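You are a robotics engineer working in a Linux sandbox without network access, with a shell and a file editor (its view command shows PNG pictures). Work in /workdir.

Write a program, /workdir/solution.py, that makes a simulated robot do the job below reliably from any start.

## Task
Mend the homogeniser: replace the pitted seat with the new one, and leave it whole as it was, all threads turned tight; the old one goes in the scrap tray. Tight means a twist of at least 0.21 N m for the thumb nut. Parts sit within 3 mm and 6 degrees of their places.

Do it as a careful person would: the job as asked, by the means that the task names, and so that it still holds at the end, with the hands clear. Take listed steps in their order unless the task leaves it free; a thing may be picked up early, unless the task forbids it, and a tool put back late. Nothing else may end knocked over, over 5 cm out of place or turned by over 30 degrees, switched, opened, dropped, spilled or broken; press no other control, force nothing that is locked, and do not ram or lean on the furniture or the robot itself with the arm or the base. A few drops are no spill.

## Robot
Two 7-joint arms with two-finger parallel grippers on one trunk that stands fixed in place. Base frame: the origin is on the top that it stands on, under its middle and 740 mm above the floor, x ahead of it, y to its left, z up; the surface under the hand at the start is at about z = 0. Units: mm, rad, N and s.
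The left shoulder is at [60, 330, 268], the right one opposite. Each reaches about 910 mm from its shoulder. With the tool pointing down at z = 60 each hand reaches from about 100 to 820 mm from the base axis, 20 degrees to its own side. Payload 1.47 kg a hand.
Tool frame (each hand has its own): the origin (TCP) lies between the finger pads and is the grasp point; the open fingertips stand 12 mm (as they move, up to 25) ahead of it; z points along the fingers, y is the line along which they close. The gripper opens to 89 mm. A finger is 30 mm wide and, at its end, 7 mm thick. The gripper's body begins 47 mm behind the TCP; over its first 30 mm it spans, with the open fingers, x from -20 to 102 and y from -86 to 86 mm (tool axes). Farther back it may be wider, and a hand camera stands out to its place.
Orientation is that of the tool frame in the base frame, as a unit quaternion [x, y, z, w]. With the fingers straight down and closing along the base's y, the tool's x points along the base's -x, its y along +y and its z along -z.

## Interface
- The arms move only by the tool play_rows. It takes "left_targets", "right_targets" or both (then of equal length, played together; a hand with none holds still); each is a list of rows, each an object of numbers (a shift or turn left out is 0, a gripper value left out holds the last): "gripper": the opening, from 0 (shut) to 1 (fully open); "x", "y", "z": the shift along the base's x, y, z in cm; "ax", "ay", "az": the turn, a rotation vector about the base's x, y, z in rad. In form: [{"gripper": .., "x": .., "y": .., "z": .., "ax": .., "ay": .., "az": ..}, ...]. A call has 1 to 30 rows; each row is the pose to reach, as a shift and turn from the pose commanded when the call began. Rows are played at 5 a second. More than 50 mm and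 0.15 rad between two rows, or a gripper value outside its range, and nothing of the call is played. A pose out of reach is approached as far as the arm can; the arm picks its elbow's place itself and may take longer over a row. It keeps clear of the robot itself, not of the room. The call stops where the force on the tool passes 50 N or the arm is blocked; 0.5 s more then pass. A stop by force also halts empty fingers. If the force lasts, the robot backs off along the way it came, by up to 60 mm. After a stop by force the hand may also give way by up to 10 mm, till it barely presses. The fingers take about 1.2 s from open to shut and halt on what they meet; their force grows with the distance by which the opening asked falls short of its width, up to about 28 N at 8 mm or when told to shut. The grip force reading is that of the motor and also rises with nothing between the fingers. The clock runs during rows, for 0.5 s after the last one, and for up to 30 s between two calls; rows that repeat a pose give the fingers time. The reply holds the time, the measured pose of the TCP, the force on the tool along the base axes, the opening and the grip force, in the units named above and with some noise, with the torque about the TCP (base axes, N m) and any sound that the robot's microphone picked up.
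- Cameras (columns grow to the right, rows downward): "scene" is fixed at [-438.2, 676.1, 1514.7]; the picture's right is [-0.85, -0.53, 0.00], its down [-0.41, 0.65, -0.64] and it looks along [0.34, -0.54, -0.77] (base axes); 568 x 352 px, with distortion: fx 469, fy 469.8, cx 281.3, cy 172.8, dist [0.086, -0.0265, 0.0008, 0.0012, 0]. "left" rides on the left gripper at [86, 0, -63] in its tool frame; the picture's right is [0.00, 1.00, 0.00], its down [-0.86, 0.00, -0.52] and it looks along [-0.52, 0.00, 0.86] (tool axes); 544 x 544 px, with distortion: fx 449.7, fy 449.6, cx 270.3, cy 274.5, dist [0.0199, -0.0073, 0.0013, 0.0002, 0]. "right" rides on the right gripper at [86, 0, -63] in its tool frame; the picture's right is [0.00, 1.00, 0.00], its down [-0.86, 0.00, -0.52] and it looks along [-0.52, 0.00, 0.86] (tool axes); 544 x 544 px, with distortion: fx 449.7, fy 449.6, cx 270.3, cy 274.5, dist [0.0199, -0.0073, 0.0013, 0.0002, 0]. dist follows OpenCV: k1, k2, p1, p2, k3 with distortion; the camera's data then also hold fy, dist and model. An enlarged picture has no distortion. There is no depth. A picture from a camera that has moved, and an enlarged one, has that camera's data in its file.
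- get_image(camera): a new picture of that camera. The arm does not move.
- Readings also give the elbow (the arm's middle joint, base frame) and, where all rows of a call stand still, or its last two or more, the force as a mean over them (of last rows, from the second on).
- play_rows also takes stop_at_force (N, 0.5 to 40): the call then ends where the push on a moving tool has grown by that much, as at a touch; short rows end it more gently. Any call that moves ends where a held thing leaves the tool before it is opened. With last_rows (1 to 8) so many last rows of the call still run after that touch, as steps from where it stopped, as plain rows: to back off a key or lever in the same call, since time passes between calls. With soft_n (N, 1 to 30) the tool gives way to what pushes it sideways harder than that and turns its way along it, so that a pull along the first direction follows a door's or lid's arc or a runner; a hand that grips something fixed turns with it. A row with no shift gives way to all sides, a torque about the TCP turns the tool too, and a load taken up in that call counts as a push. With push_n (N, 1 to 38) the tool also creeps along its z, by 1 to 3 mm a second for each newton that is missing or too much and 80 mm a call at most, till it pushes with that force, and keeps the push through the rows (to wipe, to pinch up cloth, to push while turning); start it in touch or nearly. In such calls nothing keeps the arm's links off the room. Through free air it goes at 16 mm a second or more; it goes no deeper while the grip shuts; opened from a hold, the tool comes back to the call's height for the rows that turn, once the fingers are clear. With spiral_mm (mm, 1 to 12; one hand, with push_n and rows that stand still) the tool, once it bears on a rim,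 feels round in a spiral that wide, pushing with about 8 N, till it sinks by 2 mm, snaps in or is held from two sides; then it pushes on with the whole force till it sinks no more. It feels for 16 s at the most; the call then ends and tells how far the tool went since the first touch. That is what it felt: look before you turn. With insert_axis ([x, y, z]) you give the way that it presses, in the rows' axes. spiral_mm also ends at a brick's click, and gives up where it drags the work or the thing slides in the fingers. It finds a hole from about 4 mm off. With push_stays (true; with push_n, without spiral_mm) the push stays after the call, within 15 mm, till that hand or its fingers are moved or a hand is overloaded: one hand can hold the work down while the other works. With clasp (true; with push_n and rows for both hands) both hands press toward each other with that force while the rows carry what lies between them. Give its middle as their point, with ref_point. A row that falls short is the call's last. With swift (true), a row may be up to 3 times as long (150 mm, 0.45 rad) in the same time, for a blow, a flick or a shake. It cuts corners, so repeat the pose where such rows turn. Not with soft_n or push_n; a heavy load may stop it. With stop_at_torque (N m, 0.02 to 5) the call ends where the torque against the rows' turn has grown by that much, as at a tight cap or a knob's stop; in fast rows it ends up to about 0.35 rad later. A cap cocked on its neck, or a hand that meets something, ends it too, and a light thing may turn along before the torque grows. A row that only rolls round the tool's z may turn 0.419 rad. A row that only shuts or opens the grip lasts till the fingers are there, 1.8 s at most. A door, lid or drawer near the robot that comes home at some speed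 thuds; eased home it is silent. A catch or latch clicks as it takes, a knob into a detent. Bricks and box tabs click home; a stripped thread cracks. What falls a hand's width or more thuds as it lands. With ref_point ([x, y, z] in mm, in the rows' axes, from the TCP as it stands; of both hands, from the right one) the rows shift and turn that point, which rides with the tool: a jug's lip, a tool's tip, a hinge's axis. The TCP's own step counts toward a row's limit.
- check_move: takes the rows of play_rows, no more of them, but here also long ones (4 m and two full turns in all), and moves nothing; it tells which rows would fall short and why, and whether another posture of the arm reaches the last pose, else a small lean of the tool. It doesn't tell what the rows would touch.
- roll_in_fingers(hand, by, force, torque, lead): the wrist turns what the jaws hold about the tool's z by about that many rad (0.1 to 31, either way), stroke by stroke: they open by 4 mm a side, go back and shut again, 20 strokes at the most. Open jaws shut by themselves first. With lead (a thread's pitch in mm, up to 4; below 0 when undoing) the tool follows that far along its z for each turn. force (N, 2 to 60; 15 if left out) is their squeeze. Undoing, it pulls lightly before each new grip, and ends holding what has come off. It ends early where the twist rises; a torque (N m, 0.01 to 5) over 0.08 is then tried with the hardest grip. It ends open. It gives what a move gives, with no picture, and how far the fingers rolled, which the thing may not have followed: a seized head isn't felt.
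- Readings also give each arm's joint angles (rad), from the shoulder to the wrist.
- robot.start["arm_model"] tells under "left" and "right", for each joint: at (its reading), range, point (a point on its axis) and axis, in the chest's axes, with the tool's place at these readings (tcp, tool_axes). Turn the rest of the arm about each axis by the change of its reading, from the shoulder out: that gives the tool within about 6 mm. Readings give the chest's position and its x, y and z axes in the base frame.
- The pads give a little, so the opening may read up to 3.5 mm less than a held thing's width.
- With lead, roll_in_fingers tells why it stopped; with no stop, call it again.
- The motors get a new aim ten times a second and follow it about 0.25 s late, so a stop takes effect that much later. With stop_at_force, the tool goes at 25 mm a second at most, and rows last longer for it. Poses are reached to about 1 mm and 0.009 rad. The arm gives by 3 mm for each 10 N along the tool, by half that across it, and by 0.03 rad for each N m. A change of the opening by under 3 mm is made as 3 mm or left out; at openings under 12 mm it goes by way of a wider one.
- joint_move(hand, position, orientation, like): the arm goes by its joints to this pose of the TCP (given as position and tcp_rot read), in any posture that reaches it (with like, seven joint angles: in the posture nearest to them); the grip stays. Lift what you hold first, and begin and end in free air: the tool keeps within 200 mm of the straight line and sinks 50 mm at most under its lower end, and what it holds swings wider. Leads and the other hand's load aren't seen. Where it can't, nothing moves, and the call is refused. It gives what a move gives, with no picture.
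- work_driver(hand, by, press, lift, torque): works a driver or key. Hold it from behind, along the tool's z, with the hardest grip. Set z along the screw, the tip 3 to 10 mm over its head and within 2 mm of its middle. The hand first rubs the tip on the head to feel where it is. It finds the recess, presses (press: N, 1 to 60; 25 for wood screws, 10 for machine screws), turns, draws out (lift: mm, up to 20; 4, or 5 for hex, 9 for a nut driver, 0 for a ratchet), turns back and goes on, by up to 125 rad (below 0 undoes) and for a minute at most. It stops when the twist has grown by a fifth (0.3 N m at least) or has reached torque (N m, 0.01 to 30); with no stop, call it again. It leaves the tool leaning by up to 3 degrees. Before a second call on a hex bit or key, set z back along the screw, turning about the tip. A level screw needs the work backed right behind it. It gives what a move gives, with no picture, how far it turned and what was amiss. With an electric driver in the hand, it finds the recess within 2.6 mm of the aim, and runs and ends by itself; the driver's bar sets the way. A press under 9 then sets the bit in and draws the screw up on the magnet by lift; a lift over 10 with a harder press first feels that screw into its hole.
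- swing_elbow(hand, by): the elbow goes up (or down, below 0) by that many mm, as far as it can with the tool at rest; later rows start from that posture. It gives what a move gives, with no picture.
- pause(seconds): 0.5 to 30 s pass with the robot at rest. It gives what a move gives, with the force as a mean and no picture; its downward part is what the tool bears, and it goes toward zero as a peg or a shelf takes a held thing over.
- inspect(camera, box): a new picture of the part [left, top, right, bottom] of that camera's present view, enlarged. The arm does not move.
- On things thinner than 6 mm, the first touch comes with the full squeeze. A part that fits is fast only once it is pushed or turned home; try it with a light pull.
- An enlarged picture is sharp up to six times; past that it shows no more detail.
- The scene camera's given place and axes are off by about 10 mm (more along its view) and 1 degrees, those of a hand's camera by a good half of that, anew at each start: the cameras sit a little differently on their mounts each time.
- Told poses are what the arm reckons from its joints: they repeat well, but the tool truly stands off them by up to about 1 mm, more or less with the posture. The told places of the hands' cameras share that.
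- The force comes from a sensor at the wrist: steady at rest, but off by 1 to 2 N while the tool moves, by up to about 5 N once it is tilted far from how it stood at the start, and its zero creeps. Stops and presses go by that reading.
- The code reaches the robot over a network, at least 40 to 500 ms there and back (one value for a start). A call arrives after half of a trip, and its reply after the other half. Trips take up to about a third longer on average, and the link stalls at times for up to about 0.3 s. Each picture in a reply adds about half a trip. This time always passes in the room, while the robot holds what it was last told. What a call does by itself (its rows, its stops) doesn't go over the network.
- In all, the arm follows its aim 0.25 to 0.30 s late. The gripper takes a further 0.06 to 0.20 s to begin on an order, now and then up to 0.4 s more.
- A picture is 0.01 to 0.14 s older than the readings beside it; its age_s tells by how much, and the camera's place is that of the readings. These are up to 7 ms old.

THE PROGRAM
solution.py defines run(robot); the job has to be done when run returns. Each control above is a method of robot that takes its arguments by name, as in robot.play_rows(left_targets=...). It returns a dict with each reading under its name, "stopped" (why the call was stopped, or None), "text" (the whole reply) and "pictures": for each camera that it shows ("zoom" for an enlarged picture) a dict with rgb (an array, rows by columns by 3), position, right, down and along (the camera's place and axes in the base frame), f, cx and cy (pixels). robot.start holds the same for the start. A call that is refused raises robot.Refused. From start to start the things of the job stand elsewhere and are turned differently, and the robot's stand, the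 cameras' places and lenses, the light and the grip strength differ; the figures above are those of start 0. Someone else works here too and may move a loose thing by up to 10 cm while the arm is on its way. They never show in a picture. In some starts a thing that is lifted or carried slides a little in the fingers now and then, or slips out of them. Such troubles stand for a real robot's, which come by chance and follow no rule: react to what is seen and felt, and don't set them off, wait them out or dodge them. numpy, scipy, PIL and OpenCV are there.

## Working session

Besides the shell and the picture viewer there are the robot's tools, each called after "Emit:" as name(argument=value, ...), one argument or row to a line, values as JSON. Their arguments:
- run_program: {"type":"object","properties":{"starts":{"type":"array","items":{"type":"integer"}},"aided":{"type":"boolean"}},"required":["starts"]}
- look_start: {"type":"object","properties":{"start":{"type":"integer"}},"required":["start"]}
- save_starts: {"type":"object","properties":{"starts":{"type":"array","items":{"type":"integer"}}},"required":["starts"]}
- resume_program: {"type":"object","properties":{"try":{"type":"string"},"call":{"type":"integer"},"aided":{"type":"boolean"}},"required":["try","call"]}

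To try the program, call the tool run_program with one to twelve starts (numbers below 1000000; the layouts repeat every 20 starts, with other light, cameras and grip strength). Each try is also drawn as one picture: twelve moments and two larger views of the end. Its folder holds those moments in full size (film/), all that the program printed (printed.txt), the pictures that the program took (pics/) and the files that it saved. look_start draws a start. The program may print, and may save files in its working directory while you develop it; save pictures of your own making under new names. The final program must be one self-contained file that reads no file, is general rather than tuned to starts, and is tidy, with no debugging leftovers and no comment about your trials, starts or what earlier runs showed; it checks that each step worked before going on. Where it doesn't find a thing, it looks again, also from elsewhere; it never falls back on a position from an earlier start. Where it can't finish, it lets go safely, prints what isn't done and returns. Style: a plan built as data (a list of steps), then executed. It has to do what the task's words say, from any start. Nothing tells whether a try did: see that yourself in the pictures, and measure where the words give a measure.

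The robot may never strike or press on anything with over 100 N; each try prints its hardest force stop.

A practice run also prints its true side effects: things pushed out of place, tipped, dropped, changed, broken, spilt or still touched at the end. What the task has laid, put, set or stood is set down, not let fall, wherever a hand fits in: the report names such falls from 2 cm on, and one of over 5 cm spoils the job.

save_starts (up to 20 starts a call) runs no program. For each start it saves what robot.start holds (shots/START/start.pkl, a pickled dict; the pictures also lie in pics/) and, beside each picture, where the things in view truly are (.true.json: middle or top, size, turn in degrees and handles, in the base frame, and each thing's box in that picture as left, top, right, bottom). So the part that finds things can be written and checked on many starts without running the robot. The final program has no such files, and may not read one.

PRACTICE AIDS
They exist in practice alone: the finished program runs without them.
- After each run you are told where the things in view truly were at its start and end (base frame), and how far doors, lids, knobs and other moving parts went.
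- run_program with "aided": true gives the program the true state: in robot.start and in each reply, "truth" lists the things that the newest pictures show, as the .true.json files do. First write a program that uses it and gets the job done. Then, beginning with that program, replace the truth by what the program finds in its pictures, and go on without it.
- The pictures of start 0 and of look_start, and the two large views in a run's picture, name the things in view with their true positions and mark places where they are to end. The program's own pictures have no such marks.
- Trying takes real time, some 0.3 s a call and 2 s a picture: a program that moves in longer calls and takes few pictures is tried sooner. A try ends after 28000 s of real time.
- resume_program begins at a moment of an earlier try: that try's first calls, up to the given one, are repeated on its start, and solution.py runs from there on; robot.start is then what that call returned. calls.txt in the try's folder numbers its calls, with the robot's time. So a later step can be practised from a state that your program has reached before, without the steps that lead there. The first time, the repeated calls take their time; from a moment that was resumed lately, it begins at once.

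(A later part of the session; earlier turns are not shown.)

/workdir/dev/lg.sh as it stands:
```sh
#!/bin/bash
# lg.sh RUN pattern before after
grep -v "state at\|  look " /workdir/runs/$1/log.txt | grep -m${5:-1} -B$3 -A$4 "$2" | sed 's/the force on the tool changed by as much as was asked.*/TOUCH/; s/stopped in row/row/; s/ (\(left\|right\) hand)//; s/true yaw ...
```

```bash
cd /workdir; cat src/6_job.py
```

```text
# ------------------------------------------------------------------------------------------------ the job

CLEARANCE = 25.0    # kept under the hand and what it holds on the way
FAR = 1.4           # the stretch beyond which a place is left to the other hand
STROKE = 170.0      # of the wrist, in turning a nut
TIGHT = 0.38        # N m
PITCHES = (-20, 55)     # between which the hand can work close to the bench

# Places of the TCP, with y to the hand's own side, from which it looks over the bench.
SURVEY = ((300, 130, 420), (330, 470, 420))
# Shifts from the block, heights, and turns of the wrist, from which a camera's mount is measured.
CALIBRATION = ((0, 0, 240, 0), (0, 0, 200, 65), (-30, 30, 260, 30), (0, 0, 200, -65), (20, -20, 180, -20),
               (30, 0, 220, 45), (30, 0, 220, -45), (20, 0, 190, 15), (0, -30, 230, -35))


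class Job:
    def __init__(self, robot):
        self.scene = Scene()
        self.bench, self.things, self.block = self.scene.bench, self.scene.things, self.scene.things["block"]
        self.hands = [Hand(robot, side) for side in ("left", "right")]
        self.hand = self.hands[0]       # the one at work; the other one rests
        self.failures = []              # poses of the tool in which it met something unforeseen

    # ---- getting about

    def use(self, hand):
        if hand is not self.hand:
            self.travel(self.hand.rest)
            self.hand = hand

    def handiest(self, thing, goal=None):
        """The hand that can best take the thing; it is a help if it can reach the goal, too."""
        return min(self.hands, key=lambda hand: self.effort(thing, hand)(self.best_grip(thing, hand))
                   + 0.1 * (hand is not self.hand) + (0 if goal is None else min(hand.stretch(goal), FAR)))

    def way_to(self, goal, gap=None):
        """The lowest of a few ways, round and over what stands on the bench, that the arm can follow to the goal."""
        hand, held = self.hand, self.hand.held
        start, turn, body = hand.aim, hand.turn_to(goal), hull(max(hand.gap, gap or 0))
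        if held:
            load = [apply(inverse(hand.pose) @ thing.pose, thing.points[::3]) for thing in self.scene.load(held)]
            body = np.vstack([body, *load])
        ground = self.bench.heights(self.scene.besides(held), margin=12)
        step = step_between(start, turned(goal, -turn))
        share = np.linspace(0, 1, 2 + int(max(np.linalg.norm(step[:2]) / 20, abs(turn) / 8)))
        aside = np.cross(unit(step[:3] * (1, 1, 0)), (0, 0, 1)) * np.sin(np.pi * share)[:, None]
        ways = []
        for bend, turning in itertools.product((0, -70, 70, -150, 150), (share, share * 2, share * 2 - 1)):
            way = [shift(*bend * side) @ turned(stepped(start, step * part), turn * np.clip(done, 0, 1))
                   for part, side, done in zip(share, aside, turning)]
            levels = np.array([self.bench.lowest(ground, body, pose) + CLEARANCE for pose in way])
            if not held:
                levels = np.maximum(levels, [pose[2, 3] for pose in way])
            levels = ndimage.grey_closing(ndimage.maximum_filter1d(levels, 3), 9, mode="nearest")
            cost = levels.mean() + levels.max() / 2 + abs(bend) / 5 + 50 * max(map(hand.stretch, way))
            ways.append((cost, [at_height(pose, z) for pose, z in zip(way, levels)]))
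        for _, way in sorted(ways, key=lambda item: item[0]):
            way[0] = at_height(way[0], max(way[0][2, 3], start[2, 3]))
            way[-1] = at_height(way[-1], max(way[-1][2, 3], goal[2, 3]))
            poses = [pose for one, other in zip([start, *way], [*way, goal]) if np.abs(one - other).max() > 1e-6
                     for pose in line(one, other, 25 if held else 45)] or [goal]
            if hand.can_play(poses):
                return poses
        return None

    def travel(self, goal, gap=None):
        if not self.try_travel(goal, gap):
            self.hand.failures.append(goal)
            raise Trouble(f"the {self.hand.side} hand has no way to {goal[:3, 3].round()}")

    def try_travel(self, goal, gap):
        way = self.way_to(goal, gap)
        if not way and self.hand.bend < 0:
            self.hand.unflip()
            way = self.way_to(goal, gap)
        if way:
            self.hand.play(way, None if self.hand.held else gap)
            self.hand.raise_elbow()
        return bool(way)

    def touchdown(self, tool, gap):
        """The height at which the tool, lowered in that pose, would come to the known things."""
        return self.bench.lowest(self.bench.relief(self.scene.known(), margin=12), hull(gap), tool)

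    def effort(self, thing, hand):
        """A measure of how ill a pose of the tool suits the arm, and the room round the thing."""
        ground = self.bench.heights(self.scene.besides(thing.chain()[0]), margin=8)
        body = hull(thing.width + 20)

        def measure(tool):
            bad_luck = sum(0.3 + (np.linalg.norm(step_between(tool, failure)[3:]) < 0.4)
                           for failure in self.failures + hand.failures if apart(tool, failure) < 25)
            return hand.strain(tool) + max(0, self.bench.lowest(ground, body, tool) - tool[2, 3]) / 40 + bad_luck

        return measure

    def best_grip(self, thing, hand):
        """The pose in which to take the thing. On the block, the fingers must pass beside the studs. A round
        thing that has tipped is best taken across its lean, and so that pitching the hand will right it."""
        tilt, pose = tilt_of(thing.pose), thing.pose
        if thing.round and thing.tipped:
            lean = np.degrees(np.arctan2(pose[1, 2], pose[0, 2]))
            ways = [(lean, PITCHES[0], 0), (lean + 180, min(PITCHES[0] + tilt, 30), 0.1),
                    *((heading, 0, 0.6) for heading in range(0, 360, 15))]
            grips = [(pointing_down(*thing.centre[:2], thing.bottom + 2.5 + 15 * abs(np.sin(np.radians(pitch))),
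                                    heading, pitch) @ shift(z=-fingertip(thing.width)), cost)
                     for heading, pitch, cost in ways]
        else:
            if thing.round or tilt < 3:
                pose = upright(*pose[:3, 3], yaw_of(pose))
            grips = [(pose @ pointing_down(0, 0, thing.grasp, turn), 0)
                     for turn in range(0, 360, 30 if thing.round and not thing.fitted else 180)]
        effort = self.effort(thing, hand)
        return min(grips, key=lambda grip: effort(grip[0]) + grip[1])[0]

    # ---- finding things

    def views_from(self, stations):
        """A view from each of the stations that the arm can get to."""
        return (self.hand.look() for station in stations if self.try_travel(station, FULL_GAP))

    def look_at(self, thing):
        """A view from close over the thing, if the arm can get there."""
        root, gap, grip = thing.chain()[0], thing.width + 18, self.best_grip(thing, self.hand)
        tool = pointing_down(*root.centre[:2], 190, heading_of(grip))
        if self.try_travel(at_height(tool, max(130, self.touchdown(tool, gap) + 45)) if root.base else tool, gap):
            return self.hand.look()
        self.hand.failures.append(grip)
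        return None

    def visit(self, thing, goal=None):
        """Brings a hand over the thing, and makes sure of its pose and of those of the things that bear it."""
        for attempt in range(8):
            self.use(self.handiest(thing, goal))
            view = self.look_at(thing)
            if not (view or thing.fallen):
                continue
            missing = next((link for link in thing.chain()
                            if link.fallen or view and not self.scene.confirm(view, link)), None)
            if missing is None:
                return
            before = missing.centre
            if not (view and self.scene.discover([view], missing)):
                missing.dead_ends += [before] * (attempt > 0)
                self.hunt(missing)
            elif missing.fallen and np.linalg.norm((missing.centre - before)[:2]) < 20:
                missing.fallen = not missing.parked
                if missing is thing:
                    return
        raise Trouble(f"no hand gets a close look at the {thing.name}")

    def hunt(self, thing, *views):
        """Looks for a thing that is not where it was, in the given views and then from ever farther off."""
        x, y, _ = thing.centre
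        stations = [(x - 40, y, 260), (x - 40, y + 130, 320), (x - 40, y - 130, 320), (x + 60, y, 320),
                    *((ahead, side * aside, z) for ahead, aside, z in SURVEY for side in (1, -1))]
        more = self.views_from(pointing_down(max(x, 190), y, z, 0, 25) for x, y, z in stations)
        if not any(self.scene.discover([view], thing) for view in itertools.chain(views, more)):
            thing.dead_ends = []
            raise Trouble(f"the {thing.name} is nowhere to be seen")

    # ---- taking and placing

    def lower(self, z, force):
        """Goes down towards the height till the hand meets that force, and returns by how much it fell short."""
        self.hand.move_to_height(z, 2.5, stop_at_force=force)
        return self.hand.pose[2, 3] - z

    def reach_for(self, thing, grip):
        """Brings the open fingers down round the thing; beside a fallen one, they may come to rest on an edge."""
        hand, gap = self.hand, thing.width + (24 if thing.fallen else 18)
        self.travel(at_height(grip, hand.aim[2, 3]), gap)
        hand.move_to_height(np.clip(self.touchdown(grip, gap) + 12, grip[2, 3], hand.aim[2, 3]))
        short = self.lower(grip[2, 3], 6)
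        if short > (8 if thing.fallen else 2.5):
            self.failures.append(grip)
            raise Trouble(f"the fingers met something on their way to the {thing.name}")
        if short > 1.5:
            hand.move(shift(z=2) @ hand.aim)

    def lift(self):
        """Draws the held thing straight up till it is free of the block or the bench."""
        hand, thing = self.hand, self.hand.held
        free = STUD_TOP + 8 if apart(thing.pose, self.block.pose) < 60 else 30
        if hand.move_to_height(hand.aim[2, 3] + max(0, free - thing.bottom), 5, stop_at_force=15):
            raise Trouble(f"the {thing.name} caught on something as it was lifted")

    def take(self, thing):
        """Picks up a thing that has just been found."""
        self.reach_for(thing, self.best_grip(thing, self.hand))
        self.hand.grip(0)
        self.hand.seize(thing)
        self.lift()

    def tool_for(self, pose, turns):
        """The pose of the tool that brings the held thing to the pose; a round thing may be turned, too."""
        thing = self.hand.held
        return min((turned(pose, turn) @ inverse(thing.offset) for turn in (turns if thing.round else (0,))),
                   key=self.effort(thing, self.hand))

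    def release(self):
        hand = self.hand
        thing = hand.let_go()
        hand.grip(max(thing.width, hand.gap) + 18)
        hand.move_to_height(hand.aim[2, 3] + 40, 12)

    def lay(self, pose):
        """Sets the held thing down at the pose."""
        hand, thing = self.hand, self.hand.held
        tool = self.tool_for(pose, range(0, 360, 30))
        self.travel(shift(z=CLEARANCE + 5) @ tool)
        standing = tool @ thing.offset
        if self.scene.confirm(hand.look(), thing) and not thing.fallen:
            tool = standing @ inverse(thing.offset)
        hand.move(shift(z=12) @ tool, 8, stop_at_force=4)
        if self.lower(tool[2, 3] - 8, 3) > 8 + (12 if thing.fallen else 6):
            self.failures += [turned(tool, turn) for turn in range(0, 360, 45)]
            raise Trouble(f"something is in the way where the {thing.name} is to stand")
        self.release()
        thing.put(standing, self.scene.tray_at(standing))

    def stance(self):
        """The pose nearest to upright in which the hand can set the held thing down on the origin."""
        thing = self.hand.held
        pitch = np.clip(np.degrees(np.arctan2(thing.offset[0, 2], -thing.offset[2, 2])), *PITCHES)
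        pose = pointing_down(0, 0, 0, 0, pitch) @ thing.offset
        pose = spin("z", -yaw_of(pose)) @ shift(*-pose[:3, 3]) @ pose
        return shift(z=-apply(pose, thing.points)[:, 2].min()) @ pose

    def free_spot(self, near):
        """A pose on the bare bench, close to the given one, where the held thing can stand and be taken again."""
        thing, effort, stance = self.hand.held, self.effort(self.hand.held, self.hand), self.stance()
        spots = self.bench.spots(self.scene.besides(thing), max(thing.radius + 25, 55))
        spots = spots[np.argsort(np.linalg.norm(spots - near[:3, 3], axis=1))[:150]]
        poses = [upright(*spot, turn) @ stance for spot in spots
                 for turn in (range(0, 360, 30) if thing.round else (yaw_of(thing.pose),))]
        poses.sort(key=lambda pose: effort(pose @ inverse(thing.offset)) + apart(pose, near) / 200)
        while poses:
            if self.way_to(poses[0] @ inverse(thing.offset)):
                return poses[0]
            poses = [pose for pose in poses if apart(pose, poses[0]) > 50]
        raise Trouble(f"there is no room on the bench for the {thing.name}")

    def park(self, thing):
        """Moves the thing till it is seen to stand upright on the bench."""
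        for _ in range(6):
            self.visit(thing)
            if thing.parked:
                return
            self.take(thing)
            self.lay(self.free_spot(self.block.pose))
        raise Trouble(f"the {thing.name} cannot be stood on the bench")

    def fetch(self, thing, goal):
        """Picks up the thing, upright and with a hand that can take it to the goal; it may take several moves."""
        for _ in range(6):
            self.visit(thing, goal)
            ready = thing.fitted or thing.parked
            self.take(thing)
            if ready and self.hand.stretch(goal) <= max(FAR, min(hand.stretch(goal) for hand in self.hands)):
                return
            self.lay(self.free_spot(shift(250)))
        raise Trouble(f"the {thing.name} cannot be got hold of in the right way")

    def slide_home(self):
        """Lines the held part up over its place, by eye, and lowers it as far as it goes by itself."""
        hand, thing = self.hand, self.hand.held
        rest = THREAD_START if "nut" in thing.name else thing.place[2, 3]
        turns = range(0, 360, 30 if "nut" in thing.name else 180)
        about = yaw_of(inverse(thing.place) @ self.tool_for(thing.place, turns) @ thing.offset)

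        def over():
            return at_height(thing.place, STUD_TOP + 7) @ spin("z", about) @ inverse(thing.offset)

        def sink(force):
            self.lower(hand.pose[2, 3] - (thing.pose[2, 3] - rest) - 8, force)

        for _ in range(4):
            self.travel(over())
            view = hand.look()
            if not self.scene.confirm(view, self.block):
                self.hunt(self.block, view)
                continue
            if not self.scene.confirm(view, thing):
                raise Trouble(f"the {thing.name} cannot be seen in the fingers")
            hand.move(over(), 4)
            for way_down in (lambda: sink(6), lambda: sink(8), hand.feel) * 2:
                way_down()
                if thing.pose[2, 3] < rest + 2.5:
                    break
            if rest - 6.5 < thing.pose[2, 3] < rest + 2.5:
                thing.fallen = False
                return
            hand.move_to_height(over()[2, 3], 10)
        raise Trouble(f"the {thing.name} does not slide home")

    # ---- turning nuts

    def meet(self, nut):
        """Brings the open fingers round a nut that has just been found; returns the middle of the wrist's strokes."""
        hand, effort = self.hand, self.effort(nut, self.hand)
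        x, y, z = nut.pose[:3, 3]
        ahead = pointing_down(x, y, z + nut.grasp, hand.bearing(nut.pose))
        middle = min((turned(ahead, turn) for turn in range(-60, 61, 15)),
                     key=lambda pose: sum(effort(turned(pose, STROKE * part)) for part in np.linspace(-0.5, 0.5, 7)))
        self.reach_for(nut, middle)
        return heading_of(middle)

    def regrip(self, nut, heading):
        hand = self.hand
        if hand.gap < nut.width + 6:
            hand.grip(nut.width + 12)
        hand.play(line(hand.aim, turned(hand.aim, wrap(heading - heading_of(hand.aim))), 10, 0.4))
        hand.grip(0)
        if abs(hand.gap - nut.width) > 4:
            raise Trouble(f"the fingers missed the {nut.name}")

    def wind(self, nut, middle, rise):
        """Turns a nut, stroke by stroke, so that it rises or sinks by so much; tells whether it met a stop."""
        degrees = 360 * rise / PITCH
        strokes = int(np.ceil(abs(degrees) / STROKE))
        for _ in range(strokes):
            self.regrip(nut, middle - degrees / strokes / 2)
            if self.hand.turn(degrees / strokes, **({"stop_at_torque": 0.15} if rise < 0 else {})):
                return True
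        return False

    def comes_off(self):
        """Tries by a light pull whether the nut in the fingers has left its thread."""
        hand, start = self.hand, self.hand.aim
        if hand.move(shift(z=5) @ start, 1, stop_at_force=4):
            hand.move(start)
            return False
        return True

    # ---- the steps of the plan

    def survey(self):
        """Looks over the bench with both hands, and finds the block and the trays."""
        views = []
        for hand in self.hands[::-1]:
            self.use(hand)
            views += self.views_from(pointing_down(ahead, aside * hand.sign, z, 0, 25) for ahead, aside, z in SURVEY)
        for thing in (self.block, *self.scene.trays):
            if not self.scene.discover(views, thing):
                raise Trouble(f"the {thing.name} is nowhere to be seen")
        self.bench.learn(views, self.scene.known())

    def calibrate(self, side):
        """Measures how a hand's camera sits on its mount, from views of the block from several sides."""
        self.use(next(hand for hand in self.hands if hand.side == side))
        hand, block, sightings = self.hand, self.block, []
        for view in self.views_from(pointing_down(*block.pose[:2, 3] + (x, y), z, hand.bearing(block.pose) + turn)
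                                    for x, y, z, turn in CALIBRATION):
            pose, score = self.scene.recognise(view, block, [(block.pose, grid(20, 2.5, (-9, 0, 9)))],
                                               (8, 8, 8, 2, 2, 3), 2, with_load=True)
            if score > SURE:
                sightings.append((view.pose, pose))
            elif not sightings:
                self.hunt(block, view)
            if len(sightings) == 5:
                break
        if len(sightings) < 4:
            raise Trouble("the block cannot be made out from all sides")
        change, pose = hand_eye(sightings, block.points[::8], block.pose)
        hand.camera = hand.camera @ change
        block.put(pose)

    def unscrew(self, name):
        nut = self.things[name]
        self.visit(nut)
        if nut.fitted:
            middle = self.meet(nut)
            self.wind(nut, middle, max(0.1, THREAD_START + 0.7 - nut.pose[2, 3]))
            for _ in range(8):
                if self.comes_off():
                    break
                self.wind(nut, middle, 0.4 * PITCH)
            else:
                raise Trouble(f"the {name} does not come off")
            nut.put(at_height(nut.pose, self.hand.pose[2, 3] - nut.grasp), self.block)
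            self.hand.seize(nut)
            self.lift()
            self.lay(self.free_spot(self.block.pose))
        self.park(nut)

    def take_off(self, name):
        self.park(self.things[name])

    def scrap(self, name):
        thing, tray = self.things[name], self.things["scrap tray"]
        self.visit(tray)
        self.fetch(thing, tray.pose)
        self.lay(tray.pose @ shift(z=TRAY_FLOOR))
        self.visit(thing)
        if thing.on is not tray:
            raise Trouble(f"the {name} is not in the {tray.name}")

    def fit(self, name):
        thing = self.things[name]

        def sits():
            return not thing.fallen and (thing.fitted if "nut" in name else thing.is_home())

        if thing.fitted:
            self.visit(thing)
        if not sits():
            self.fetch(thing, thing.place)
            self.slide_home()
            self.release()
            self.visit(thing)
        if not sits():
            raise Trouble(f"the {name} does not sit right")

    def run_down(self, name):
        """Screws a nut down to its own height and no farther, so that the yoke stays level on the spring."""
        nut, stopped = self.things[name], False
        for _ in range(5):
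            self.visit(nut)
            proud = nut.pose[2, 3] - nut.place[2, 3]
            if not nut.fitted:
                break
            if proud < (2.5 if stopped else 0.7):
                return
            stopped = self.wind(nut, self.meet(nut), 0.2 - proud)
            self.hand.grip(nut.width + 18)
        raise Trouble(f"the {name} does not run down its thread")

    def tighten(self, name):
        nut = self.things[name]
        self.visit(nut)
        hand, middle = self.hand, self.meet(nut)
        for _ in range(6):
            self.regrip(nut, middle + STROKE / 2)
            gone, step, twists = 0.0, 1.5, []
            while gone < STROKE:
                hand.turn(-step)
                gone, twists = gone + step, twists + [hand.twist]
                if twists[-1] > TIGHT or len(twists) >= 10 and min(twists[-10:]) > 0.7 * TIGHT:
                    hand.grip(nut.width + 18)
                    return
                step = 1.5 if twists[-1] > 0.22 else 4 if twists[-1] > 0.07 else min(2 * step, 15)
        raise Trouble(f"the {name} does not get tight")

    def inspect(self, *names):
        for name in names:
            thing = self.things[name]
            self.visit(thing)
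            if not thing.is_home():
                raise Trouble(f"the {name} does not sit right")

    # ---- after a trouble, and at the end

    def free_hand(self):
        """Sets down what the hand holds, opens it and draws it up."""
        hand, thing = self.hand, self.hand.held
        if thing and apart(thing.pose, thing.place) < 5 and thing.pose[2, 3] < STUD_TOP:
            self.lower(hand.aim[2, 3] - (thing.pose[2, 3] - thing.place[2, 3]), 5)
            self.release()
        elif thing:
            self.lay(self.free_spot(thing.pose))
        else:
            hand.grip(min(max(hand.gap + 12, 40), FULL_GAP))
        hand.move_to_height(max(hand.aim[2, 3], 190), 12)

    def set_down(self):
        """The last resort: lowers what the hand holds onto whatever is under it."""
        if self.hand.held:
            self.lower(self.hand.held.grasp - 5, 4)
            self.release()

    def stand_clear(self):
        self.travel(self.hand.rest)
```

```bash
cd /workdir; cat dev/build.sh; cat dev/spy.py; dev/build.sh spy; python3 -c "import solution"; wc -l solution.py
```

```text
#!/bin/bash
cd /workdir; cat src/*.py > dev/final.py; cp dev/final.py solution.py
if [ "$1" = spy ]; then cat dev/spy.py $2 >> solution.py; fi
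python3 -m py_compile solution.py && wc -l dev/final.py


# ---------------- spy (development only)
import builtins, pickle, time as _time, traceback
_LOG = open('log.txt', 'w'); _SHOTS = []; _S = dict(t=0, truth={}, job=None, read=None)
def log(*a): builtins.print(f"{_S['t']:6.1f}", *a, file=_LOG, flush=True)
def print(*a): log('PRINT', *a); builtins.print(f"{_S['t']:.0f}", *a)
def _f(p): return f"({p[0,3]:.1f},{p[1,3]:.1f},{p[2,3]:.1f} y{yaw_of(p):.1f} t{tilt_of(p):.1f})"
_NAMES = {'block': 'homogeniser block', 'guide': 'valve guide', 'plunger': 'valve plunger', 'spring': 'valve spring', 'first nut': 'thumb nut', 'second nut': 'thumb nut'}
def _true(thing, pose):
    L = _S['truth'].get(_NAMES.get(thing.name, thing.name))
    if not L or pose is None: return ''
    c = apply(pose, thing.middle); t = min(L, key=lambda t: np.linalg.norm(c - t['centre']))
    return f"err {np.round(c - t['centre'], 1)} true yaw {t['yaw']} tilt {t['tilt']}"
class _Spy:
    def __init__(s, r): s.r = r; s.start = r.start; s.Refused = r.Refused; s.n = 0
    def __getattr__(s, name):
        def call(**kw):
            r = getattr(s.r, name)(**kw); s.n += 1
            if r.get('truth'):
                for n in {t['name'] for t in r['truth']}: _S['truth'][n] = [t for t in r['truth'] if t['name'] == n]
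            if 'time' in r: _S['t'] = r['time']
            if 'spiral_mm' in kw: log('SPIRAL')
            if name == 'check_move':
                if 'short' in r['text']: log('CHECK', r['text'][:200])
            elif name != 'get_image':
                h = kw.get('hand') or ('left' if 'left_targets' in kw else 'right'); rows = kw.get(h + '_targets', [])
                P = frame(r[h + '_position'], Rotation.from_quat(r[h + '_tcp_rot']))
                extra = [l[:170] for l in r['text'].split('\n') if l.strip() and not l.startswith(('time', 'left_', 'right_', 'chest', 'left joints', 'right joints', 'stopped', 'stops so'))]
                log(f"  #{s.n} {h[0]} {name[:4]}{len(rows)} {r[h+'_position']} h{heading_of(P):.0f} F{r[h+'_contact_force']} Tz{r[h+'_ft_torque'][2]} g{r[h+'_finger_gap']} J{np.degrees(r[h+'_joint angles']).round().astype(int).tolist()}".replace(', ',','), (r['stopped'] or '')[:90], extra or '')
            else: _S['pic'] = r['pictures'][kw['camera']]
            return r
        return call
def _wrap(cls, name, after=None, before=None):
    old = getattr(cls, name)
    def new(self, *a, **k):
        if before: before(self, *a, **k)
        out = old(self, *a, **k)
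        if after: after(self, out, *a, **k)
        return out
    setattr(cls, name, new)
def _looked(hand, view):
    job = _S['job']
    _SHOTS.append(dict(tag=_S.get('step', ''), hand=hand.side, pic=_S['pic'], cam=view.pose, tool=hand.pose, gap=hand.gap, white=view.white, truth=dict(_S['truth']), t=_S['t'], fits=[],
        belief={t.name: (getattr(t.on, 'name', None) if not isinstance(t.on, Hand) else 'HAND', t.pose) for t in job.scene.known()}))
    log(f"  look {len(_SHOTS)-1}")
def _recognised(scene, out, view, thing, *a, **k):
    _SHOTS[-1]['fits'].append((thing.name, *out))
    log(f"    see {thing.name} {out[1]:.2f}", '' if out[0] is None else _f(out[0]), _true(thing, out[0]), 'HELD' if isinstance(thing.on, Hand) else '')
_wrap(Hand, 'look', _looked); _wrap(Scene, 'recognise', _recognised)
_wrap(Job, '__init__', lambda job, *a: _S.update(job=job))
for _n in {s[0] for s in PLAN} | {'free_hand'}:
    _wrap(Job, _n, before=lambda job, *a, _n=_n: (_S.update(step=f"{_n} {' '.join(a)}"), log('STEP', _n, *a, f"cpu {_time.process_time():.0f}")))
_wrap(Job, 'calibrate', lambda job, *a: log('mount', job.hand.side, np.round(step_between(shift(86, 0, -63) @ spin('y', -31.1) @ spin('z', 90), job.hand.camera) * ([1]*3 + [57.3]*3), 2), _f(job.block.pose)))
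_STATES = {}
def _state(job):
    name = lambda on: None if on is None else on.side if isinstance(on, Hand) else on.name
    return dict(things={t.name: (name(t.on), t.offset) for t in job.things.values()}, fallen=[t.name for t in job.things.values() if t.fallen], bare=np.packbits(job.bench.bare), hand=job.hand.side,
        hands={h.side: {k: getattr(h, k) for k in ('aim', 'camera', 'white', 'pose', 'gap', 'wrist', 'twist', 'bend', 'posture')} for h in job.hands})
def _keep(job, *a, _n): _STATES[_S['spy'].n] = (( _n, *a), _state(job)); log('   state at call', _S['spy'].n)
for _n in {s[0] for s in PLAN}: _wrap(Job, _n, before=lambda job, *a, _n=_n: _keep(job, *a, _n=_n))
def _played(hand, out, *a, **k):
    d = step_between(hand.aim, hand.pose); _LOG.write(f"        dev {np.round(d[:3], 1)} {np.round(np.degrees(d[3:]), 1)}\n") if _DEV else 0
_DEV = False
_wrap(Hand, 'play', _played)
_RESUME = _EXTRA = None
_run = run
def run(robot):
    spy = _S['spy'] = _Spy(robot)
    if _RESUME:
        import base64, zlib
        spy.n, step, st = pickle.loads(zlib.decompress(base64.b64decode(_RESUME)))
        PLAN[:] = PLAN[PLAN.index(step):]
        if _EXTRA: PLAN[:] = list(_EXTRA[0]) + PLAN[:_EXTRA[1]]
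        spy.start = dict(robot.start, pictures={s: dict(position=[0, 0, 0], right=[1, 0, 0], down=[0, 1, 0], along=[0, 0, 1]) for s in ('left', 'right')})
        def restore(job, *a):
            by = {**job.things, **{h.side: h for h in job.hands}, None: None}
            for n, (on, off) in st['things'].items(): job.things[n].on, job.things[n].offset = by[on], off
            for n in st.get('fallen', []): job.things[n].fallen = True
            for h in job.hands: vars(h).update(dict(bend=50, posture=[0.536, 0.213, 0.222, 1.597, -0.047, 1.335, 0] if h.sign > 0 else [-1.058, -0.51, 0.48, 2.098, 0.23, 1.508, 0]), **st['hands'][h.side]) if 'bend' not in st['hands'][h.side] else vars(h).update(st['hands'][h.side])
            job.hand = by[st['hand']]; job.bench.bare = np.unpackbits(st['bare'])[:job.bench.bare.size].reshape(job.bench.bare.shape) > 0
        for s in ('left', 'right'):
            for k, v in (('position', [0, 0, 0]), ('tcp_rot', [0, 0, 0, 1]), ('finger_gap', 0), ('ft_torque', [0, 0, 0]), ('joint angles', [0] * 7)): spy.start.setdefault(f'{s}_{k}', v)
        _wrap(Job, '__init__', restore)
    try: _run(spy)
    except Exception: print(traceback.format_exc()[-900:])
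    finally: pickle.dump(_SHOTS, open('log.pkl', 'wb')); pickle.dump(_STATES, open('states.pkl', 'wb'))
1460 dev/final.py
1547 solution.py
```

Emit:
run_program(
  starts=[33,35,31,29,37,30],
  aided=true,
)

```text
start 33: the program ran to its end; ended at 1200 s after 685 calls; force stops 0; side effects: none; picture: runs/027_start33/film.png
truly, at the start (base frame, mm): homogeniser block middle [167.0, 138.0, 61.0], turned -136.0 degrees; new seat middle [373.0, 344.0, 13.0], turned -84.0 degrees; valve guide middle [167.0, 138.0, 44.0], turned -136.0 degrees; valve plunger middle [167.0, 138.0, 77.0], turned -136.0 degrees; valve spring middle [167.0, 138.0, 82.0], turned -136.0 degrees; yoke middle [167.0, 138.0, 100.0], turned -136.0 degrees; thumb nut middle [196.0, 166.0, 114.0], turned -136.0 degrees; thumb nut middle [138.0, 110.0, 114.0], turned -136.0 degrees; leaflet middle [552.0, -123.0, 133.0], turned -81.0 degrees; spares tray middle [381.0, 345.0, 9.0], turned -84.0 degrees; glove pack middle [635.0, 420.0, 38.0], turned -90.0 degrees
truly, at the end (base frame, mm): homogeniser block middle [167.0, 138.0, 61.0], turned -136.0 degrees; valve guide middle [168.0, 138.0, 44.0], turned -136.0 degrees; valve plunger middle [168.0, 138.0, 77.0], turned -136.0 degrees; valve spring middle [168.0, 138.0, 82.0], turned -136.0 degrees; yoke middle [167.0, 138.0, 100.0], turned -136.0 degrees; thumb nut middle [196.0, 166.0, 114.0], turned 131.0 degrees; thumb nut middle [138.0, 110.0, 114.0], turned 177.0 degrees; pitted seat middle [316.0, -441.0, 13.0], turned 167.0 degrees; scrap top [314.0, -440.0, 4.0], turned -104.0 degrees; scrap tray middle [314.0, -440.0, 9.0], turned -104.0 degrees
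1200 The homogeniser is mended.

start 35: the program ran to its end; ended at 1200 s after 648 calls; force stops 0; side effects: none; picture: runs/027_start35/film.png
truly, at the start (base frame, mm): homogeniser block middle [160.0, 135.0, 61.0], turned -120.0 degrees; new seat middle [272.0, 615.0, 13.0], turned -90.0 degrees; valve guide middle [160.0, 135.0, 44.0], turned -120.0 degrees; valve plunger middle [160.0, 135.0, 77.0], turned -120.0 degrees; valve spring middle [160.0, 135.0, 82.0], turned -120.0 degrees; yoke middle [160.0, 135.0, 100.0], turned -120.0 degrees; thumb nut middle [140.0, 100.0, 114.0], turned -120.0 degrees; scrap top [331.0, -265.0, 4.0], turned -93.0 degrees; leaflet middle [497.0, 261.0, 133.0], turned -81.0 degrees; spares tray middle [280.0, 615.0, 9.0], turned -90.0 degrees; glove pack middle [585.0, 670.0, 38.0], turned -90.0 degrees; scrap tray middle [331.0, -265.0, 9.0], turned -93.0 degrees
truly, at the end (base frame, mm): homogeniser block middle [160.0, 135.0, 61.0], turned -120.0 degrees; valve guide middle [160.0, 134.0, 44.0], turned -120.0 degrees; valve plunger middle [160.0, 134.0, 77.0], turned -121.0 degrees; yoke middle [160.0, 135.0, 100.0], turned -121.0 degrees; thumb nut middle [180.0, 170.0, 114.0], turned -62.0 degrees; thumb nut middle [140.0, 100.0, 114.0], turned -33.0 degrees; pitted seat middle [333.0, -266.0, 13.0], turned -153.0 degrees; scrap top [331.0, -265.0, 4.0], turned -93.0 degrees; spares tray middle [280.0, 615.0, 9.0], turned -90.0 degrees; folded blue t-shirt middle [99.0, -662.0, 29.0], turned -89.0 degrees; glove pack middle [585.0, 670.0, 38.0], turned -90.0 degrees
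1200 The homogeniser is mended.

start 31: the program ran to its end; ended at 1126 s after 612 calls; force stops 0; side effects: none; picture: runs/027_start31/film.png
truly, at the start (base frame, mm): homogeniser block middle [193.0, 137.0, 61.0], turned -127.0 degrees; new seat middle [366.0, 316.0, 13.0], turned -83.0 degrees; valve guide middle [193.0, 137.0, 44.0], turned -127.0 degrees; valve plunger middle [193.0, 137.0, 77.0], turned -127.0 degrees; valve spring middle [193.0, 137.0, 82.0], turned -127.0 degrees; yoke middle [194.0, 137.0, 100.0], turned -127.0 degrees; thumb nut middle [217.0, 169.0, 114.0], turned -127.0 degrees; thumb nut middle [169.0, 105.0, 114.0], turned -127.0 degrees; scrap top [387.0, -439.0, 4.0], turned -91.0 degrees; spares tray middle [374.0, 317.0, 9.0], turned -83.0 degrees; leaflet middle [591.0, -160.0, 133.0], turned -84.0 degrees; glove pack middle [635.0, 420.0, 38.0], turned -90.0 degrees
truly, at the end (base frame, mm): homogeniser block middle [193.0, 137.0, 61.0], turned -127.0 degrees; valve guide middle [194.0, 137.0, 44.0], turned -127.0 degrees; valve plunger middle [194.0, 137.0, 77.0], turned -127.0 degrees; valve spring middle [194.0, 137.0, 82.0], turned -127.0 degrees; yoke middle [194.0, 137.0, 100.0], turned -127.0 degrees; thumb nut middle [217.0, 169.0, 114.0], turned 69.0 degrees; thumb nut middle [169.0, 105.0, 114.0], turned -148.0 degrees; pitted seat middle [388.0, -440.0, 13.0], turned 149.0 degrees; scrap top [387.0, -439.0, 4.0], turned -91.0 degrees; scrap tray middle [387.0, -439.0, 9.0], turned -91.0 degrees
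1126 The homogeniser is mended.

start 29: the program ran to its end; ended at 1063 s after 606 calls; force stops 0; side effects: none; picture: runs/027_start29/film.png
truly, at the start (base frame, mm): homogeniser block middle [256.0, -240.0, 61.0], turned -93.0 degrees; new seat middle [312.0, 273.0, 13.0], turned -90.0 degrees; valve guide middle [256.0, -240.0, 44.0], turned -93.0 degrees; valve plunger middle [256.0, -240.0, 77.0], turned -93.0 degrees; yoke middle [256.0, -240.0, 100.0], turned -92.0 degrees; thumb nut middle [258.0, -200.0, 114.0], turned -93.0 degrees; thumb nut middle [254.0, -280.0, 114.0], turned -93.0 degrees; scrap top [283.0, -561.0, 4.0], turned -106.0 degrees; leaflet middle [503.0, -150.0, 133.0], turned -110.0 degrees; scrap tray middle [283.0, -561.0, 9.0], turned -106.0 degrees; wipes pack middle [585.0, -620.0, 38.0], turned -90.0 degrees
truly, at the end (base frame, mm): homogeniser block middle [256.0, -240.0, 61.0], turned -93.0 degrees; new seat middle [256.0, -240.0, 33.0], turned 177.0 degrees; valve guide middle [257.0, -239.0, 44.0], turned -93.0 degrees; valve plunger middle [256.0, -239.0, 77.0], turned -93.0 degrees; valve spring middle [256.0, -239.0, 82.0], turned -93.0 degrees; yoke middle [256.0, -239.0, 100.0], turned -93.0 degrees; thumb nut middle [258.0, -200.0, 114.0], turned 6.0 degrees; thumb nut middle [254.0, -280.0, 114.0], turned 139.0 degrees; pitted seat middle [285.0, -565.0, 13.0], turned 134.0 degrees; scrap top [283.0, -561.0, 4.0], turned -106.0 degrees; scrap tray middle [283.0, -561.0, 9.0], turned -106.0 degrees; wipes pack middle [585.0, -620.0, 38.0], turned -90.0 degrees
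276 unscrew first nut: the first nut slipped out of the fingers
1063 The homogeniser is mended.

start 37: the program ran to its end; ended at 1067 s after 592 calls; force stops 0; side effects: none; picture: runs/027_start37/film.png
truly, at the start (base frame, mm): homogeniser block middle [124.0, -27.0, 61.0], turned -92.0 degrees; valve guide middle [124.0, -27.0, 44.0], turned -92.0 degrees; valve plunger middle [124.0, -27.0, 77.0], turned -92.0 degrees; valve spring middle [124.0, -27.0, 82.0], turned -92.0 degrees; yoke middle [124.0, -27.0, 100.0], turned -92.0 degrees; thumb nut middle [125.0, 13.0, 114.0], turned -92.0 degrees; thumb nut middle [123.0, -67.0, 114.0], turned -92.0 degrees; wipes pack middle [585.0, -270.0, 38.0], turned -90.0 degrees; scrap tray middle [343.0, -158.0, 9.0], turned -113.0 degrees; leaflet middle [537.0, 259.0, 133.0], turned -102.0 degrees
truly, at the end (base frame, mm): homogeniser block middle [124.0, -28.0, 61.0], turned -92.0 degrees; valve guide middle [124.0, -27.0, 44.0], turned -92.0 degrees; valve plunger middle [124.0, -27.0, 77.0], turned -92.0 degrees; valve spring middle [124.0, -27.0, 82.0], turned -92.0 degrees; yoke middle [124.0, -27.0, 100.0], turned -92.0 degrees; thumb nut middle [125.0, 12.0, 114.0], turned 136.0 degrees; thumb nut middle [123.0, -68.0, 114.0], turned 56.0 degrees; pitted seat middle [348.0, -157.0, 13.0], turned -142.0 degrees; scrap top [343.0, -158.0, 4.0], turned -113.0 degrees; folded blue t-shirt middle [99.0, -662.0, 29.0], turned -89.0 degrees; glove pack middle [585.0, 670.0, 38.0], turned -90.0 degrees
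1067 The homogeniser is mended.

start 30: the program ran to its end; ended at 1029 s after 708 calls; force stops 0; side effects: none; picture: runs/027_start30/film.png
truly, at the start (base frame, mm): homogeniser block middle [233.0, -236.0, 61.0], turned -96.0 degrees; new seat middle [299.0, 318.0, 13.0], turned -90.0 degrees; valve guide middle [233.0, -236.0, 44.0], turned -96.0 degrees; valve plunger middle [233.0, -235.0, 77.0], turned -96.0 degrees; yoke middle [234.0, -235.0, 100.0], turned -96.0 degrees; thumb nut middle [237.0, -196.0, 114.0], turned -96.0 degrees; thumb nut middle [229.0, -275.0, 114.0], turned -96.0 degrees; scrap top [314.0, -484.0, 4.0], turned -108.0 degrees; leaflet middle [475.0, -124.0, 133.0], turned -99.0 degrees; scrap tray middle [314.0, -484.0, 9.0], turned -108.0 degrees; wipes pack middle [585.0, -570.0, 38.0], turned -90.0 degrees
truly, at the end (base frame, mm): homogeniser block middle [233.0, -236.0, 61.0], turned -96.0 degrees; valve guide middle [234.0, -236.0, 44.0], turned -95.0 degrees; valve plunger middle [233.0, -236.0, 77.0], turned -96.0 degrees; yoke middle [233.0, -236.0, 100.0], turned -96.0 degrees; thumb nut middle [237.0, -196.0, 114.0], turned -27.0 degrees; thumb nut middle [229.0, -275.0, 115.0], turned 18.0 degrees; pitted seat middle [317.0, -485.0, 13.0], turned 162.0 degrees; scrap top [314.0, -484.0, 4.0], turned -108.0 degrees; scrap tray middle [314.0, -484.0, 9.0], turned -108.0 degrees; leaflet middle [475.0, -124.0, 133.0], turned -99.0 degrees; wipes pack middle [585.0, -570.0, 38.0], turned -90.0 degrees
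985 run down second nut: the left hand has no way to [330. 620. 400.]
991 free hand : the left hand could not go on (out of reach)
993 free hand : the left hand could not go on (out of reach)
993 run down second nut: the left hand has no way to [330. 620. 400.]
996 free hand : the left hand could not go on (out of reach)
998 free hand : the left hand could not go on (out of reach)
998 run down second nut: the left hand has no way to [330. 620. 400.]
1001 free hand : the left hand could not go on (out of reach)
1003 free hand : the left hand could not go on (out of reach)
1003 run down second nut: the left hand has no way to [330. 620. 400.]
1006 free hand : the left hand could not go on (out of reach)
1008 free hand : the left hand could not go on (out of reach)
1008 run down second nut: the left hand has no way to [330. 620. 400.]
1011 free hand : the left hand could not go on (out of reach)
1012 free hand : the left hand could not go on (out of reach)
1012 run down second nut: the left hand has no way to [330. 620. 400.]
1016 free hand : the left hand could not go on (out of reach)
1017 free hand : the left hand could not go on (out of reach)
1017 run down second nut: the left hand has no way to [330. 620. 400.]
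1021 free hand : the left hand could not go on (out of reach)
1022 free hand : the left hand could not go on (out of reach)
1022 run down second nut: the left hand has no way to [330. 620. 400.]
1025 free hand : the left hand could not go on (out of reach)
1027 free hand : the left hand could not go on (out of reach)
1027 stand clear : the left hand has no way to [330. 620. 400.]
1027 Not done: run_down second nut; tighten second nut; tighten first nut; tighten second nut; inspect yoke first nut second nut
```

```bash
cd /workdir; grep -n "STEP" runs/027_start30/log.txt | tail -32 | head -14; W=220 dev/lg.sh 027_start30 "has no way" 60 12 1
```

```text
304: 554.3 STEP fit new seat cpu 110
333: 603.1 STEP fit guide cpu 114
359: 644.9 STEP fit plunger cpu 117
366: 648.1 STEP fit spring cpu 119
374: 651.6 STEP fit yoke cpu 121
397: 683.7 STEP fit second nut cpu 124
420: 719.0 STEP fit first nut cpu 127
446: 766.0 STEP run_down first nut cpu 131
511: 872.1 STEP run_down second nut cpu 133
605: 985.3 STEP free_hand cpu 136
609: 990.9 STEP free_hand cpu 136
614: 992.8 STEP run_down second nut cpu 136
631: 992.8 STEP free_hand cpu 136
635: 996.4 STEP free_hand cpu 136
 937.6 #497 l play7 [229.1,-275.4,136.7] h-154 F[-1.3,3.0,1.0] Tz0.05 g28.8 J[-85,-39,151,81,20,64,-91] 
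 938.8 #498 l play1 [229.9,-276.2,136.7] h-154 F[0.5,0.2,0.4] Tz0.01 g40.8 J[-85,-39,151,81,20,65,-91] 
 940.8 #499 l play7 [229.6,-276.1,136.6] h6 F[0.4,-0.3,0.4] Tz0.02 g40.8 J[-69,-49,125,80,41,71,58] 
 942.2 #500 l play1 [230.4,-275.2,136.4] h5 F[0.9,-0.3,0.4] Tz0.05 g29.7 J[-69,-49,125,80,41,71,58] 
 944.2 #501 l play7 [228.9,-275.7,136.0] h-154 F[-2.0,-0.7,0.2] Tz0.05 g29.7 J[-85,-39,152,81,20,65,-91] 
 945.4 #502 l play1 [230.1,-275.4,136.4] h-154 F[0.2,0.0,0.6] Tz0.02 g41.7 J[-85,-39,151,81,20,64,-91] 
 947.4 #503 l play7 [230.5,-275.4,136.1] h6 F[0.5,-0.2,0.1] Tz0.02 g41.7 J[-69,-50,124,80,41,71,58] 
 948.8 #504 l play1 [230.5,-275.2,136.0] h6 F[0.6,0.8,0.6] Tz0.05 g27.9 J[-69,-50,125,80,41,71,58] 
 950.8 #505 l play7 [228.6,-275.8,135.4] h-154 F[-2.5,-0.8,0.4] Tz0.03 g27.9 J[-85,-39,152,81,19,64,-91] 
 951.9 #506 l play1 [230.2,-275.2,135.4] h-154 F[0.4,-0.1,0.2] Tz0.02 g40.8 J[-85,-39,152,81,20,64,-91] 
 954.0 #507 l play7 [230.1,-276.0,135.9] h6 F[0.2,-0.2,0.3] Tz0.02 g40.8 J[-69,-50,125,80,41,72,58] 
 955.4 #508 l play1 [229.9,-275.3,136.3] h5 F[-0.5,2.7,1.1] Tz0.04 g30.0 J[-69,-50,125,80,41,72,58] 
 957.3 #509 l play7 [229.0,-275.5,135.5] h-154 F[-1.5,2.6,3.9] Tz0.04 g30.0 J[-85,-39,152,82,19,64,-91] 
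 959.0 #510 l play1 [229.0,-275.5,135.5] h-154 F[0.6,0.1,0.5] Tz0.02 g40.8 J[-85,-39,152,82,19,64,-91] 
 960.9 #511 l play7 [229.8,-275.4,135.1] h5 F[0.2,0.1,0.3] Tz0.02 g40.8 J[-69,-50,124,80,41,71,58] 
 962.3 #512 l play1 [229.9,-275.2,135.5] h5 F[0.4,0.2,0.4] Tz0.04 g27.9 J[-69,-50,124,80,41,72,58] 
 964.3 #513 l play7 [228.9,-275.7,134.8] h-154 F[-2.2,1.6,2.5] Tz0.05 g27.9 J[-85,-39,152,82,20,64,-91] 
 965.5 #514 l play1 [229.8,-275.2,134.5] h-154 F[0.5,-0.1,0.3] Tz0.02 g40.8 J[-85,-39,152,82,20,64,-91] 
 967.5 #515 l play7 [230.1,-275.6,134.9] h5 F[0.5,0.1,0.2] Tz0.01 g40.8 J[-68,-50,123,80,43,72,57] 
 968.9 #516 l play1 [230.0,-275.1,134.8] h5 F[0.0,2.4,0.5] Tz0.02 g30.0 J[-68,-50,123,80,42,72,57] 
 970.9 #517 l play7 [229.0,-275.6,134.2] h-154 F[-2.4,-0.7,0.6] Tz0.01 g30.0 J[-85,-39,152,82,19,64,-91] 
 972.1 #518 l play1 [230.5,-275.2,134.4] h-154 F[0.4,-0.5,0.4] Tz0.02 g40.8 J[-85,-39,152,82,20,64,-91] 
 974.1 #519 l play7 [230.9,-275.2,134.4] h6 F[0.3,-0.2,0.4] Tz0.01 g40.8 J[-69,-50,125,81,41,71,58] 
 975.5 #520 l play1 [230.5,-275.2,134.0] h5 F[0.2,0.6,0.5] Tz0.04 g28.5 J[-69,-50,125,81,41,71,58] 
 977.5 #521 l play7 [228.8,-275.6,133.3] h-154 F[-2.2,-1.2,0.3] Tz-0.01 g28.5 J[-84,-39,151,82,21,64,-91] 
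 978.7 #522 l play1 [230.1,-275.4,133.3] h-154 F[0.4,-0.4,-0.1] Tz0.02 g41.1 J[-84,-39,151,82,21,64,-91] 
 980.7 #523 l play7 [230.0,-275.7,133.6] h6 F[0.4,-0.4,0.4] Tz0.01 g41.1 J[-69,-50,124,80,42,71,58] 
 982.1 #524 l play1 [229.9,-275.4,133.5] h5 F[-0.2,1.1,0.9] Tz0.04 g29.7 J[-69,-50,124,80,42,71,57] 
 984.1 #525 l play7 [228.9,-275.5,132.8] h-154 F[-1.8,2.9,1.5] Tz0.06 g29.7 J[-85,-39,152,82,20,64,-91] 
 985.3 #526 l play1 [230.0,-276.0,132.8] h-154 F[0.2,-0.2,-0.1] Tz0.02 g47.1 J[-85,-39,152,82,20,64,-91] 
 985.3 CHECK left hand would fall short: row 1, 2, 3, 4, 5, 6, 7, 8, 9, 10, 11, 12, 13, 14, 15, 16, 17, 18, 19, 20 (row 1: the arm would meet the other arm; short by 8.0 mm and 0.0 rad; another posture of the arm 
 985.3 CHECK left hand would fall short: row 1, 2, 3, 4, 5, 6, 7, 8, 9, 10, 11, 12, 13, 14, 15, 16, 17, 18, 19, 20 (row 1: the arm would meet the other arm; short by 8.0 mm and 0.0 rad; another posture of the arm 
 985.3 CHECK left hand would fall short: row 1, 2, 3, 4, 5, 6, 7, 8, 9, 10, 11, 12, 13, 14, 15, 16, 17, 18, 19, 20, 21, 22 (row 1: the arm would meet the other arm; short by 9.0 mm and 0.0 rad; another posture of 
 985.3 CHECK left hand would fall short: row 1, 2, 3, 4, 5, 6, 7, 8 (row 1: the arm would meet the other arm; short by 6.0 mm and 0.0 rad; another posture of the arm reaches the last pose)
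 985.3 CHECK left hand would fall short: row 1, 2, 3, 4, 5, 6, 7, 8, 9 (row 1: the arm would meet the other arm; short by 6.0 mm and 0.0 rad; another posture of the arm reaches the last pose)
 985.3 CHECK left hand would fall short: row 1, 2, 3, 4, 5, 6 (row 1: the arm would meet the other arm; short by 6.0 mm and 0.0 rad; another posture of the arm reaches the last pose)
 985.3 CHECK left hand would fall short: row 1, 2, 3, 4, 5, 6, 8, 9, 10, 11, 12, 13, 14, 15, 16 (row 1: the arm would meet the other arm; short by 6.0 mm and 0.0 rad; another posture of the arm reaches the last po
 985.3 CHECK left hand would fall short: row 1, 2, 3, 4, 5, 6, 7, 10, 11, 12, 13, 14, 15, 16, 17, 18 (row 1: the arm would meet the other arm; short by 6.0 mm and 0.0 rad; another posture of the arm reaches the la
 985.3 CHECK left hand would fall short: row 1, 2, 3, 4, 5, 6, 8, 9, 10, 11, 12, 13, 14, 15, 16 (row 1: the arm would meet the other arm; short by 6.0 mm and 0.0 rad; another posture of the arm reaches the last po
 985.3 CHECK left hand would fall short: row 1, 2, 3, 4, 5, 6, 7, 8, 9, 10, 11, 12, 13, 14, 15, 16, 17, 18, 19, 20, 21, 22, 23 (row 1: the arm would meet the other arm; short by 6.0 mm and 0.0 rad; another posture
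 985.3 CHECK left hand would fall short: row 1, 2, 3, 4, 5, 6, 7, 8, 9, 10, 11, 12, 13, 14, 15, 16, 17, 18, 19, 20, 21, 22, 23 (row 1: the arm would meet the other arm; short by 6.0 mm and 0.0 rad; another posture
 985.3 CHECK left hand would fall short: row 1, 2, 3, 4, 5, 6, 7, 8, 9, 10, 11, 12, 13, 14, 15, 16, 17, 18, 19, 20, 21, 22, 23 (row 1: the arm would meet the other arm; short by 6.0 mm and 0.0 rad; another posture
 985.3 CHECK left hand would fall short: row 1, 2, 3, 4, 5, 6, 7, 8, 9, 10, 11, 12, 13, 14, 15, 16, 17, 18, 19, 20, 21, 22, 23 (row 1: the arm would meet the other arm; short by 6.0 mm and 0.0 rad; another posture
 985.3 CHECK left hand would fall short: row 1, 2, 3, 4, 5, 6, 7, 8, 9, 10, 11, 12, 13, 14, 15, 16, 17, 18, 19, 20, 21, 22, 23, 24, 25 (row 1: the arm would meet the other arm; short by 6.0 mm and 0.0 rad; another
 985.3 CHECK left hand would fall short: row 1, 2, 3, 4, 5, 6, 7, 8, 9, 10, 11, 12, 13, 14, 15, 16, 17, 18, 19, 20, 21, 22, 23, 24, 25 (row 1: the arm would meet the other arm; short by 6.0 mm and 0.0 rad; another
 985.3 CHECK left hand would fall short: row 1, 2 (row 1: the arm would meet the other arm; short by 85.0 mm and 0.0 rad; another posture of the arm reaches the last pose)
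 985.3 CHECK left hand would fall short: row 1, 2 (row 1: the arm would meet the other arm; short by 85.0 mm and 0.0 rad; another posture of the arm reaches the last pose)
 985.3 CHECK left hand would fall short: row 1, 2 (row 1: the arm would meet the other arm; short by 8.0 mm and 0.0 rad; another posture of the arm reaches the last pose)
 985.3 CHECK left hand would fall short: row 1 (row 1: the arm would meet the other arm; short by 85.0 mm and 0.0 rad; another posture of the arm reaches the last pose)
 985.3 CHECK left hand would fall short: row 1, 2 (row 1: the arm would meet the other arm; short by 85.0 mm and 0.0 rad; another posture of the arm reaches the last pose)
 985.3 CHECK left hand would fall short: row 1, 2 (row 1: the arm would meet the other arm; short by 8.0 mm and 0.0 rad; another posture of the arm reaches the last pose)
 985.3 CHECK left hand would fall short: row 1 (row 1: the arm would meet the other arm; short by 105.0 mm and 0.0 rad; another posture of the arm reaches the last pose)
 985.3 CHECK left hand would fall short: row 1, 2 (row 1: the arm would meet the other arm; short by 41.0 mm and 0.0 rad; another posture of the arm reaches the last pose)
 985.3 CHECK left hand would fall short: row 1, 2, 3 (row 1: the arm would meet the other arm; short by 9.0 mm and 0.0 rad; another posture of the arm reaches the last pose)
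 985.3 CHECK left hand would fall short: row 1, 2, 3 (row 1: the arm would meet the other arm; short by 85.0 mm and 0.0 rad; another posture of the arm reaches the last pose)
 985.3 CHECK left hand would fall short: row 1, 2, 3 (row 1: the arm would meet the other arm; short by 8.0 mm and 0.0 rad; another posture of the arm reaches the last pose)
 985.3 CHECK left hand would fall short: row 1, 2 (row 1: the arm would meet the other arm; short by 85.0 mm and 0.0 rad; another posture of the arm reaches the last pose)
 985.3 CHECK left hand would fall short: row 1, 2, 3, 4, 5, 6, 16 (row 1: the arm would meet the other arm; short by 46.0 mm and 0.0 rad; another posture of the arm reaches the last pose)
 985.3 CHECK left hand would fall short: row 1, 2, 3, 4, 5, 6, 7, 18, 19 (row 1: the arm would meet the other arm; short by 85.0 mm and 0.0 rad; another posture of the arm reaches the last pose)
 985.3 CHECK left hand would fall short: row 1, 2, 3, 4, 5, 12, 13 (row 1: the arm would meet the other arm; short by 8.0 mm and 0.0 rad; another posture of the arm reaches the last pose)
 985.3 PRINT run down second nut: the left hand has no way to [330. 620. 400.]
 985.3 STEP free_hand cpu 136
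 989.7 #557 l play1 [230.0,-276.0,132.8] h-154 F[0.2,-0.3,0.1] Tz0.02 g59.1 J[-85,-39,152,82,20,64,-91] 
 990.9 #558 l play5 [229.9,-275.5,162.8] h-154 F[0.4,-0.2,0.2] Tz0.02 g59.1 J[-85,-38,150,80,19,68,-91] ['left: row 3 (row 3: the arm would meet the other arm; short by 4.0 mm and 0.0 rad)']
 990.9 PRINT free hand : the left hand could not go on (out of reach)
 990.9 STEP free_hand cpu 136
 992.0 #559 l play1 [230.2,-275.5,162.8] h-154 F[0.5,-0.4,0.3] Tz0.02 g71.1 J[-85,-38,150,80,19,68,-91] 
 992.8 #560 l play3 [230.1,-275.5,163.6] h-154 F[0.4,-0.1,0.2] Tz0.02 g71.1 J[-85,-38,150,79,19,68,-91] ['left: row 1 (row 1: the arm would meet the other arm; short by 8.0 mm and 0.0 rad)']
 992.8 PRINT free hand : the left hand could not go on (out of reach)
 992.8 STEP run_down second nut cpu 136
 992.8 CHECK left hand would fall short: row 1, 2 (row 1: the arm would meet the other arm; short by 84.0 mm and 0.0 rad; another posture of the arm reaches the last pose)
 992.8 CHECK left hand would fall short: row 1, 2 (row 1: the arm would meet the other arm; short by 84.0 mm and 0.0 rad; another posture of the arm reaches the last pose)
 992.8 CHECK left hand would fall short: row 1, 2 (row 1: the arm would meet the other arm; short by 84.0 mm and 0.0 rad; another posture of the arm reaches the last pose)
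```

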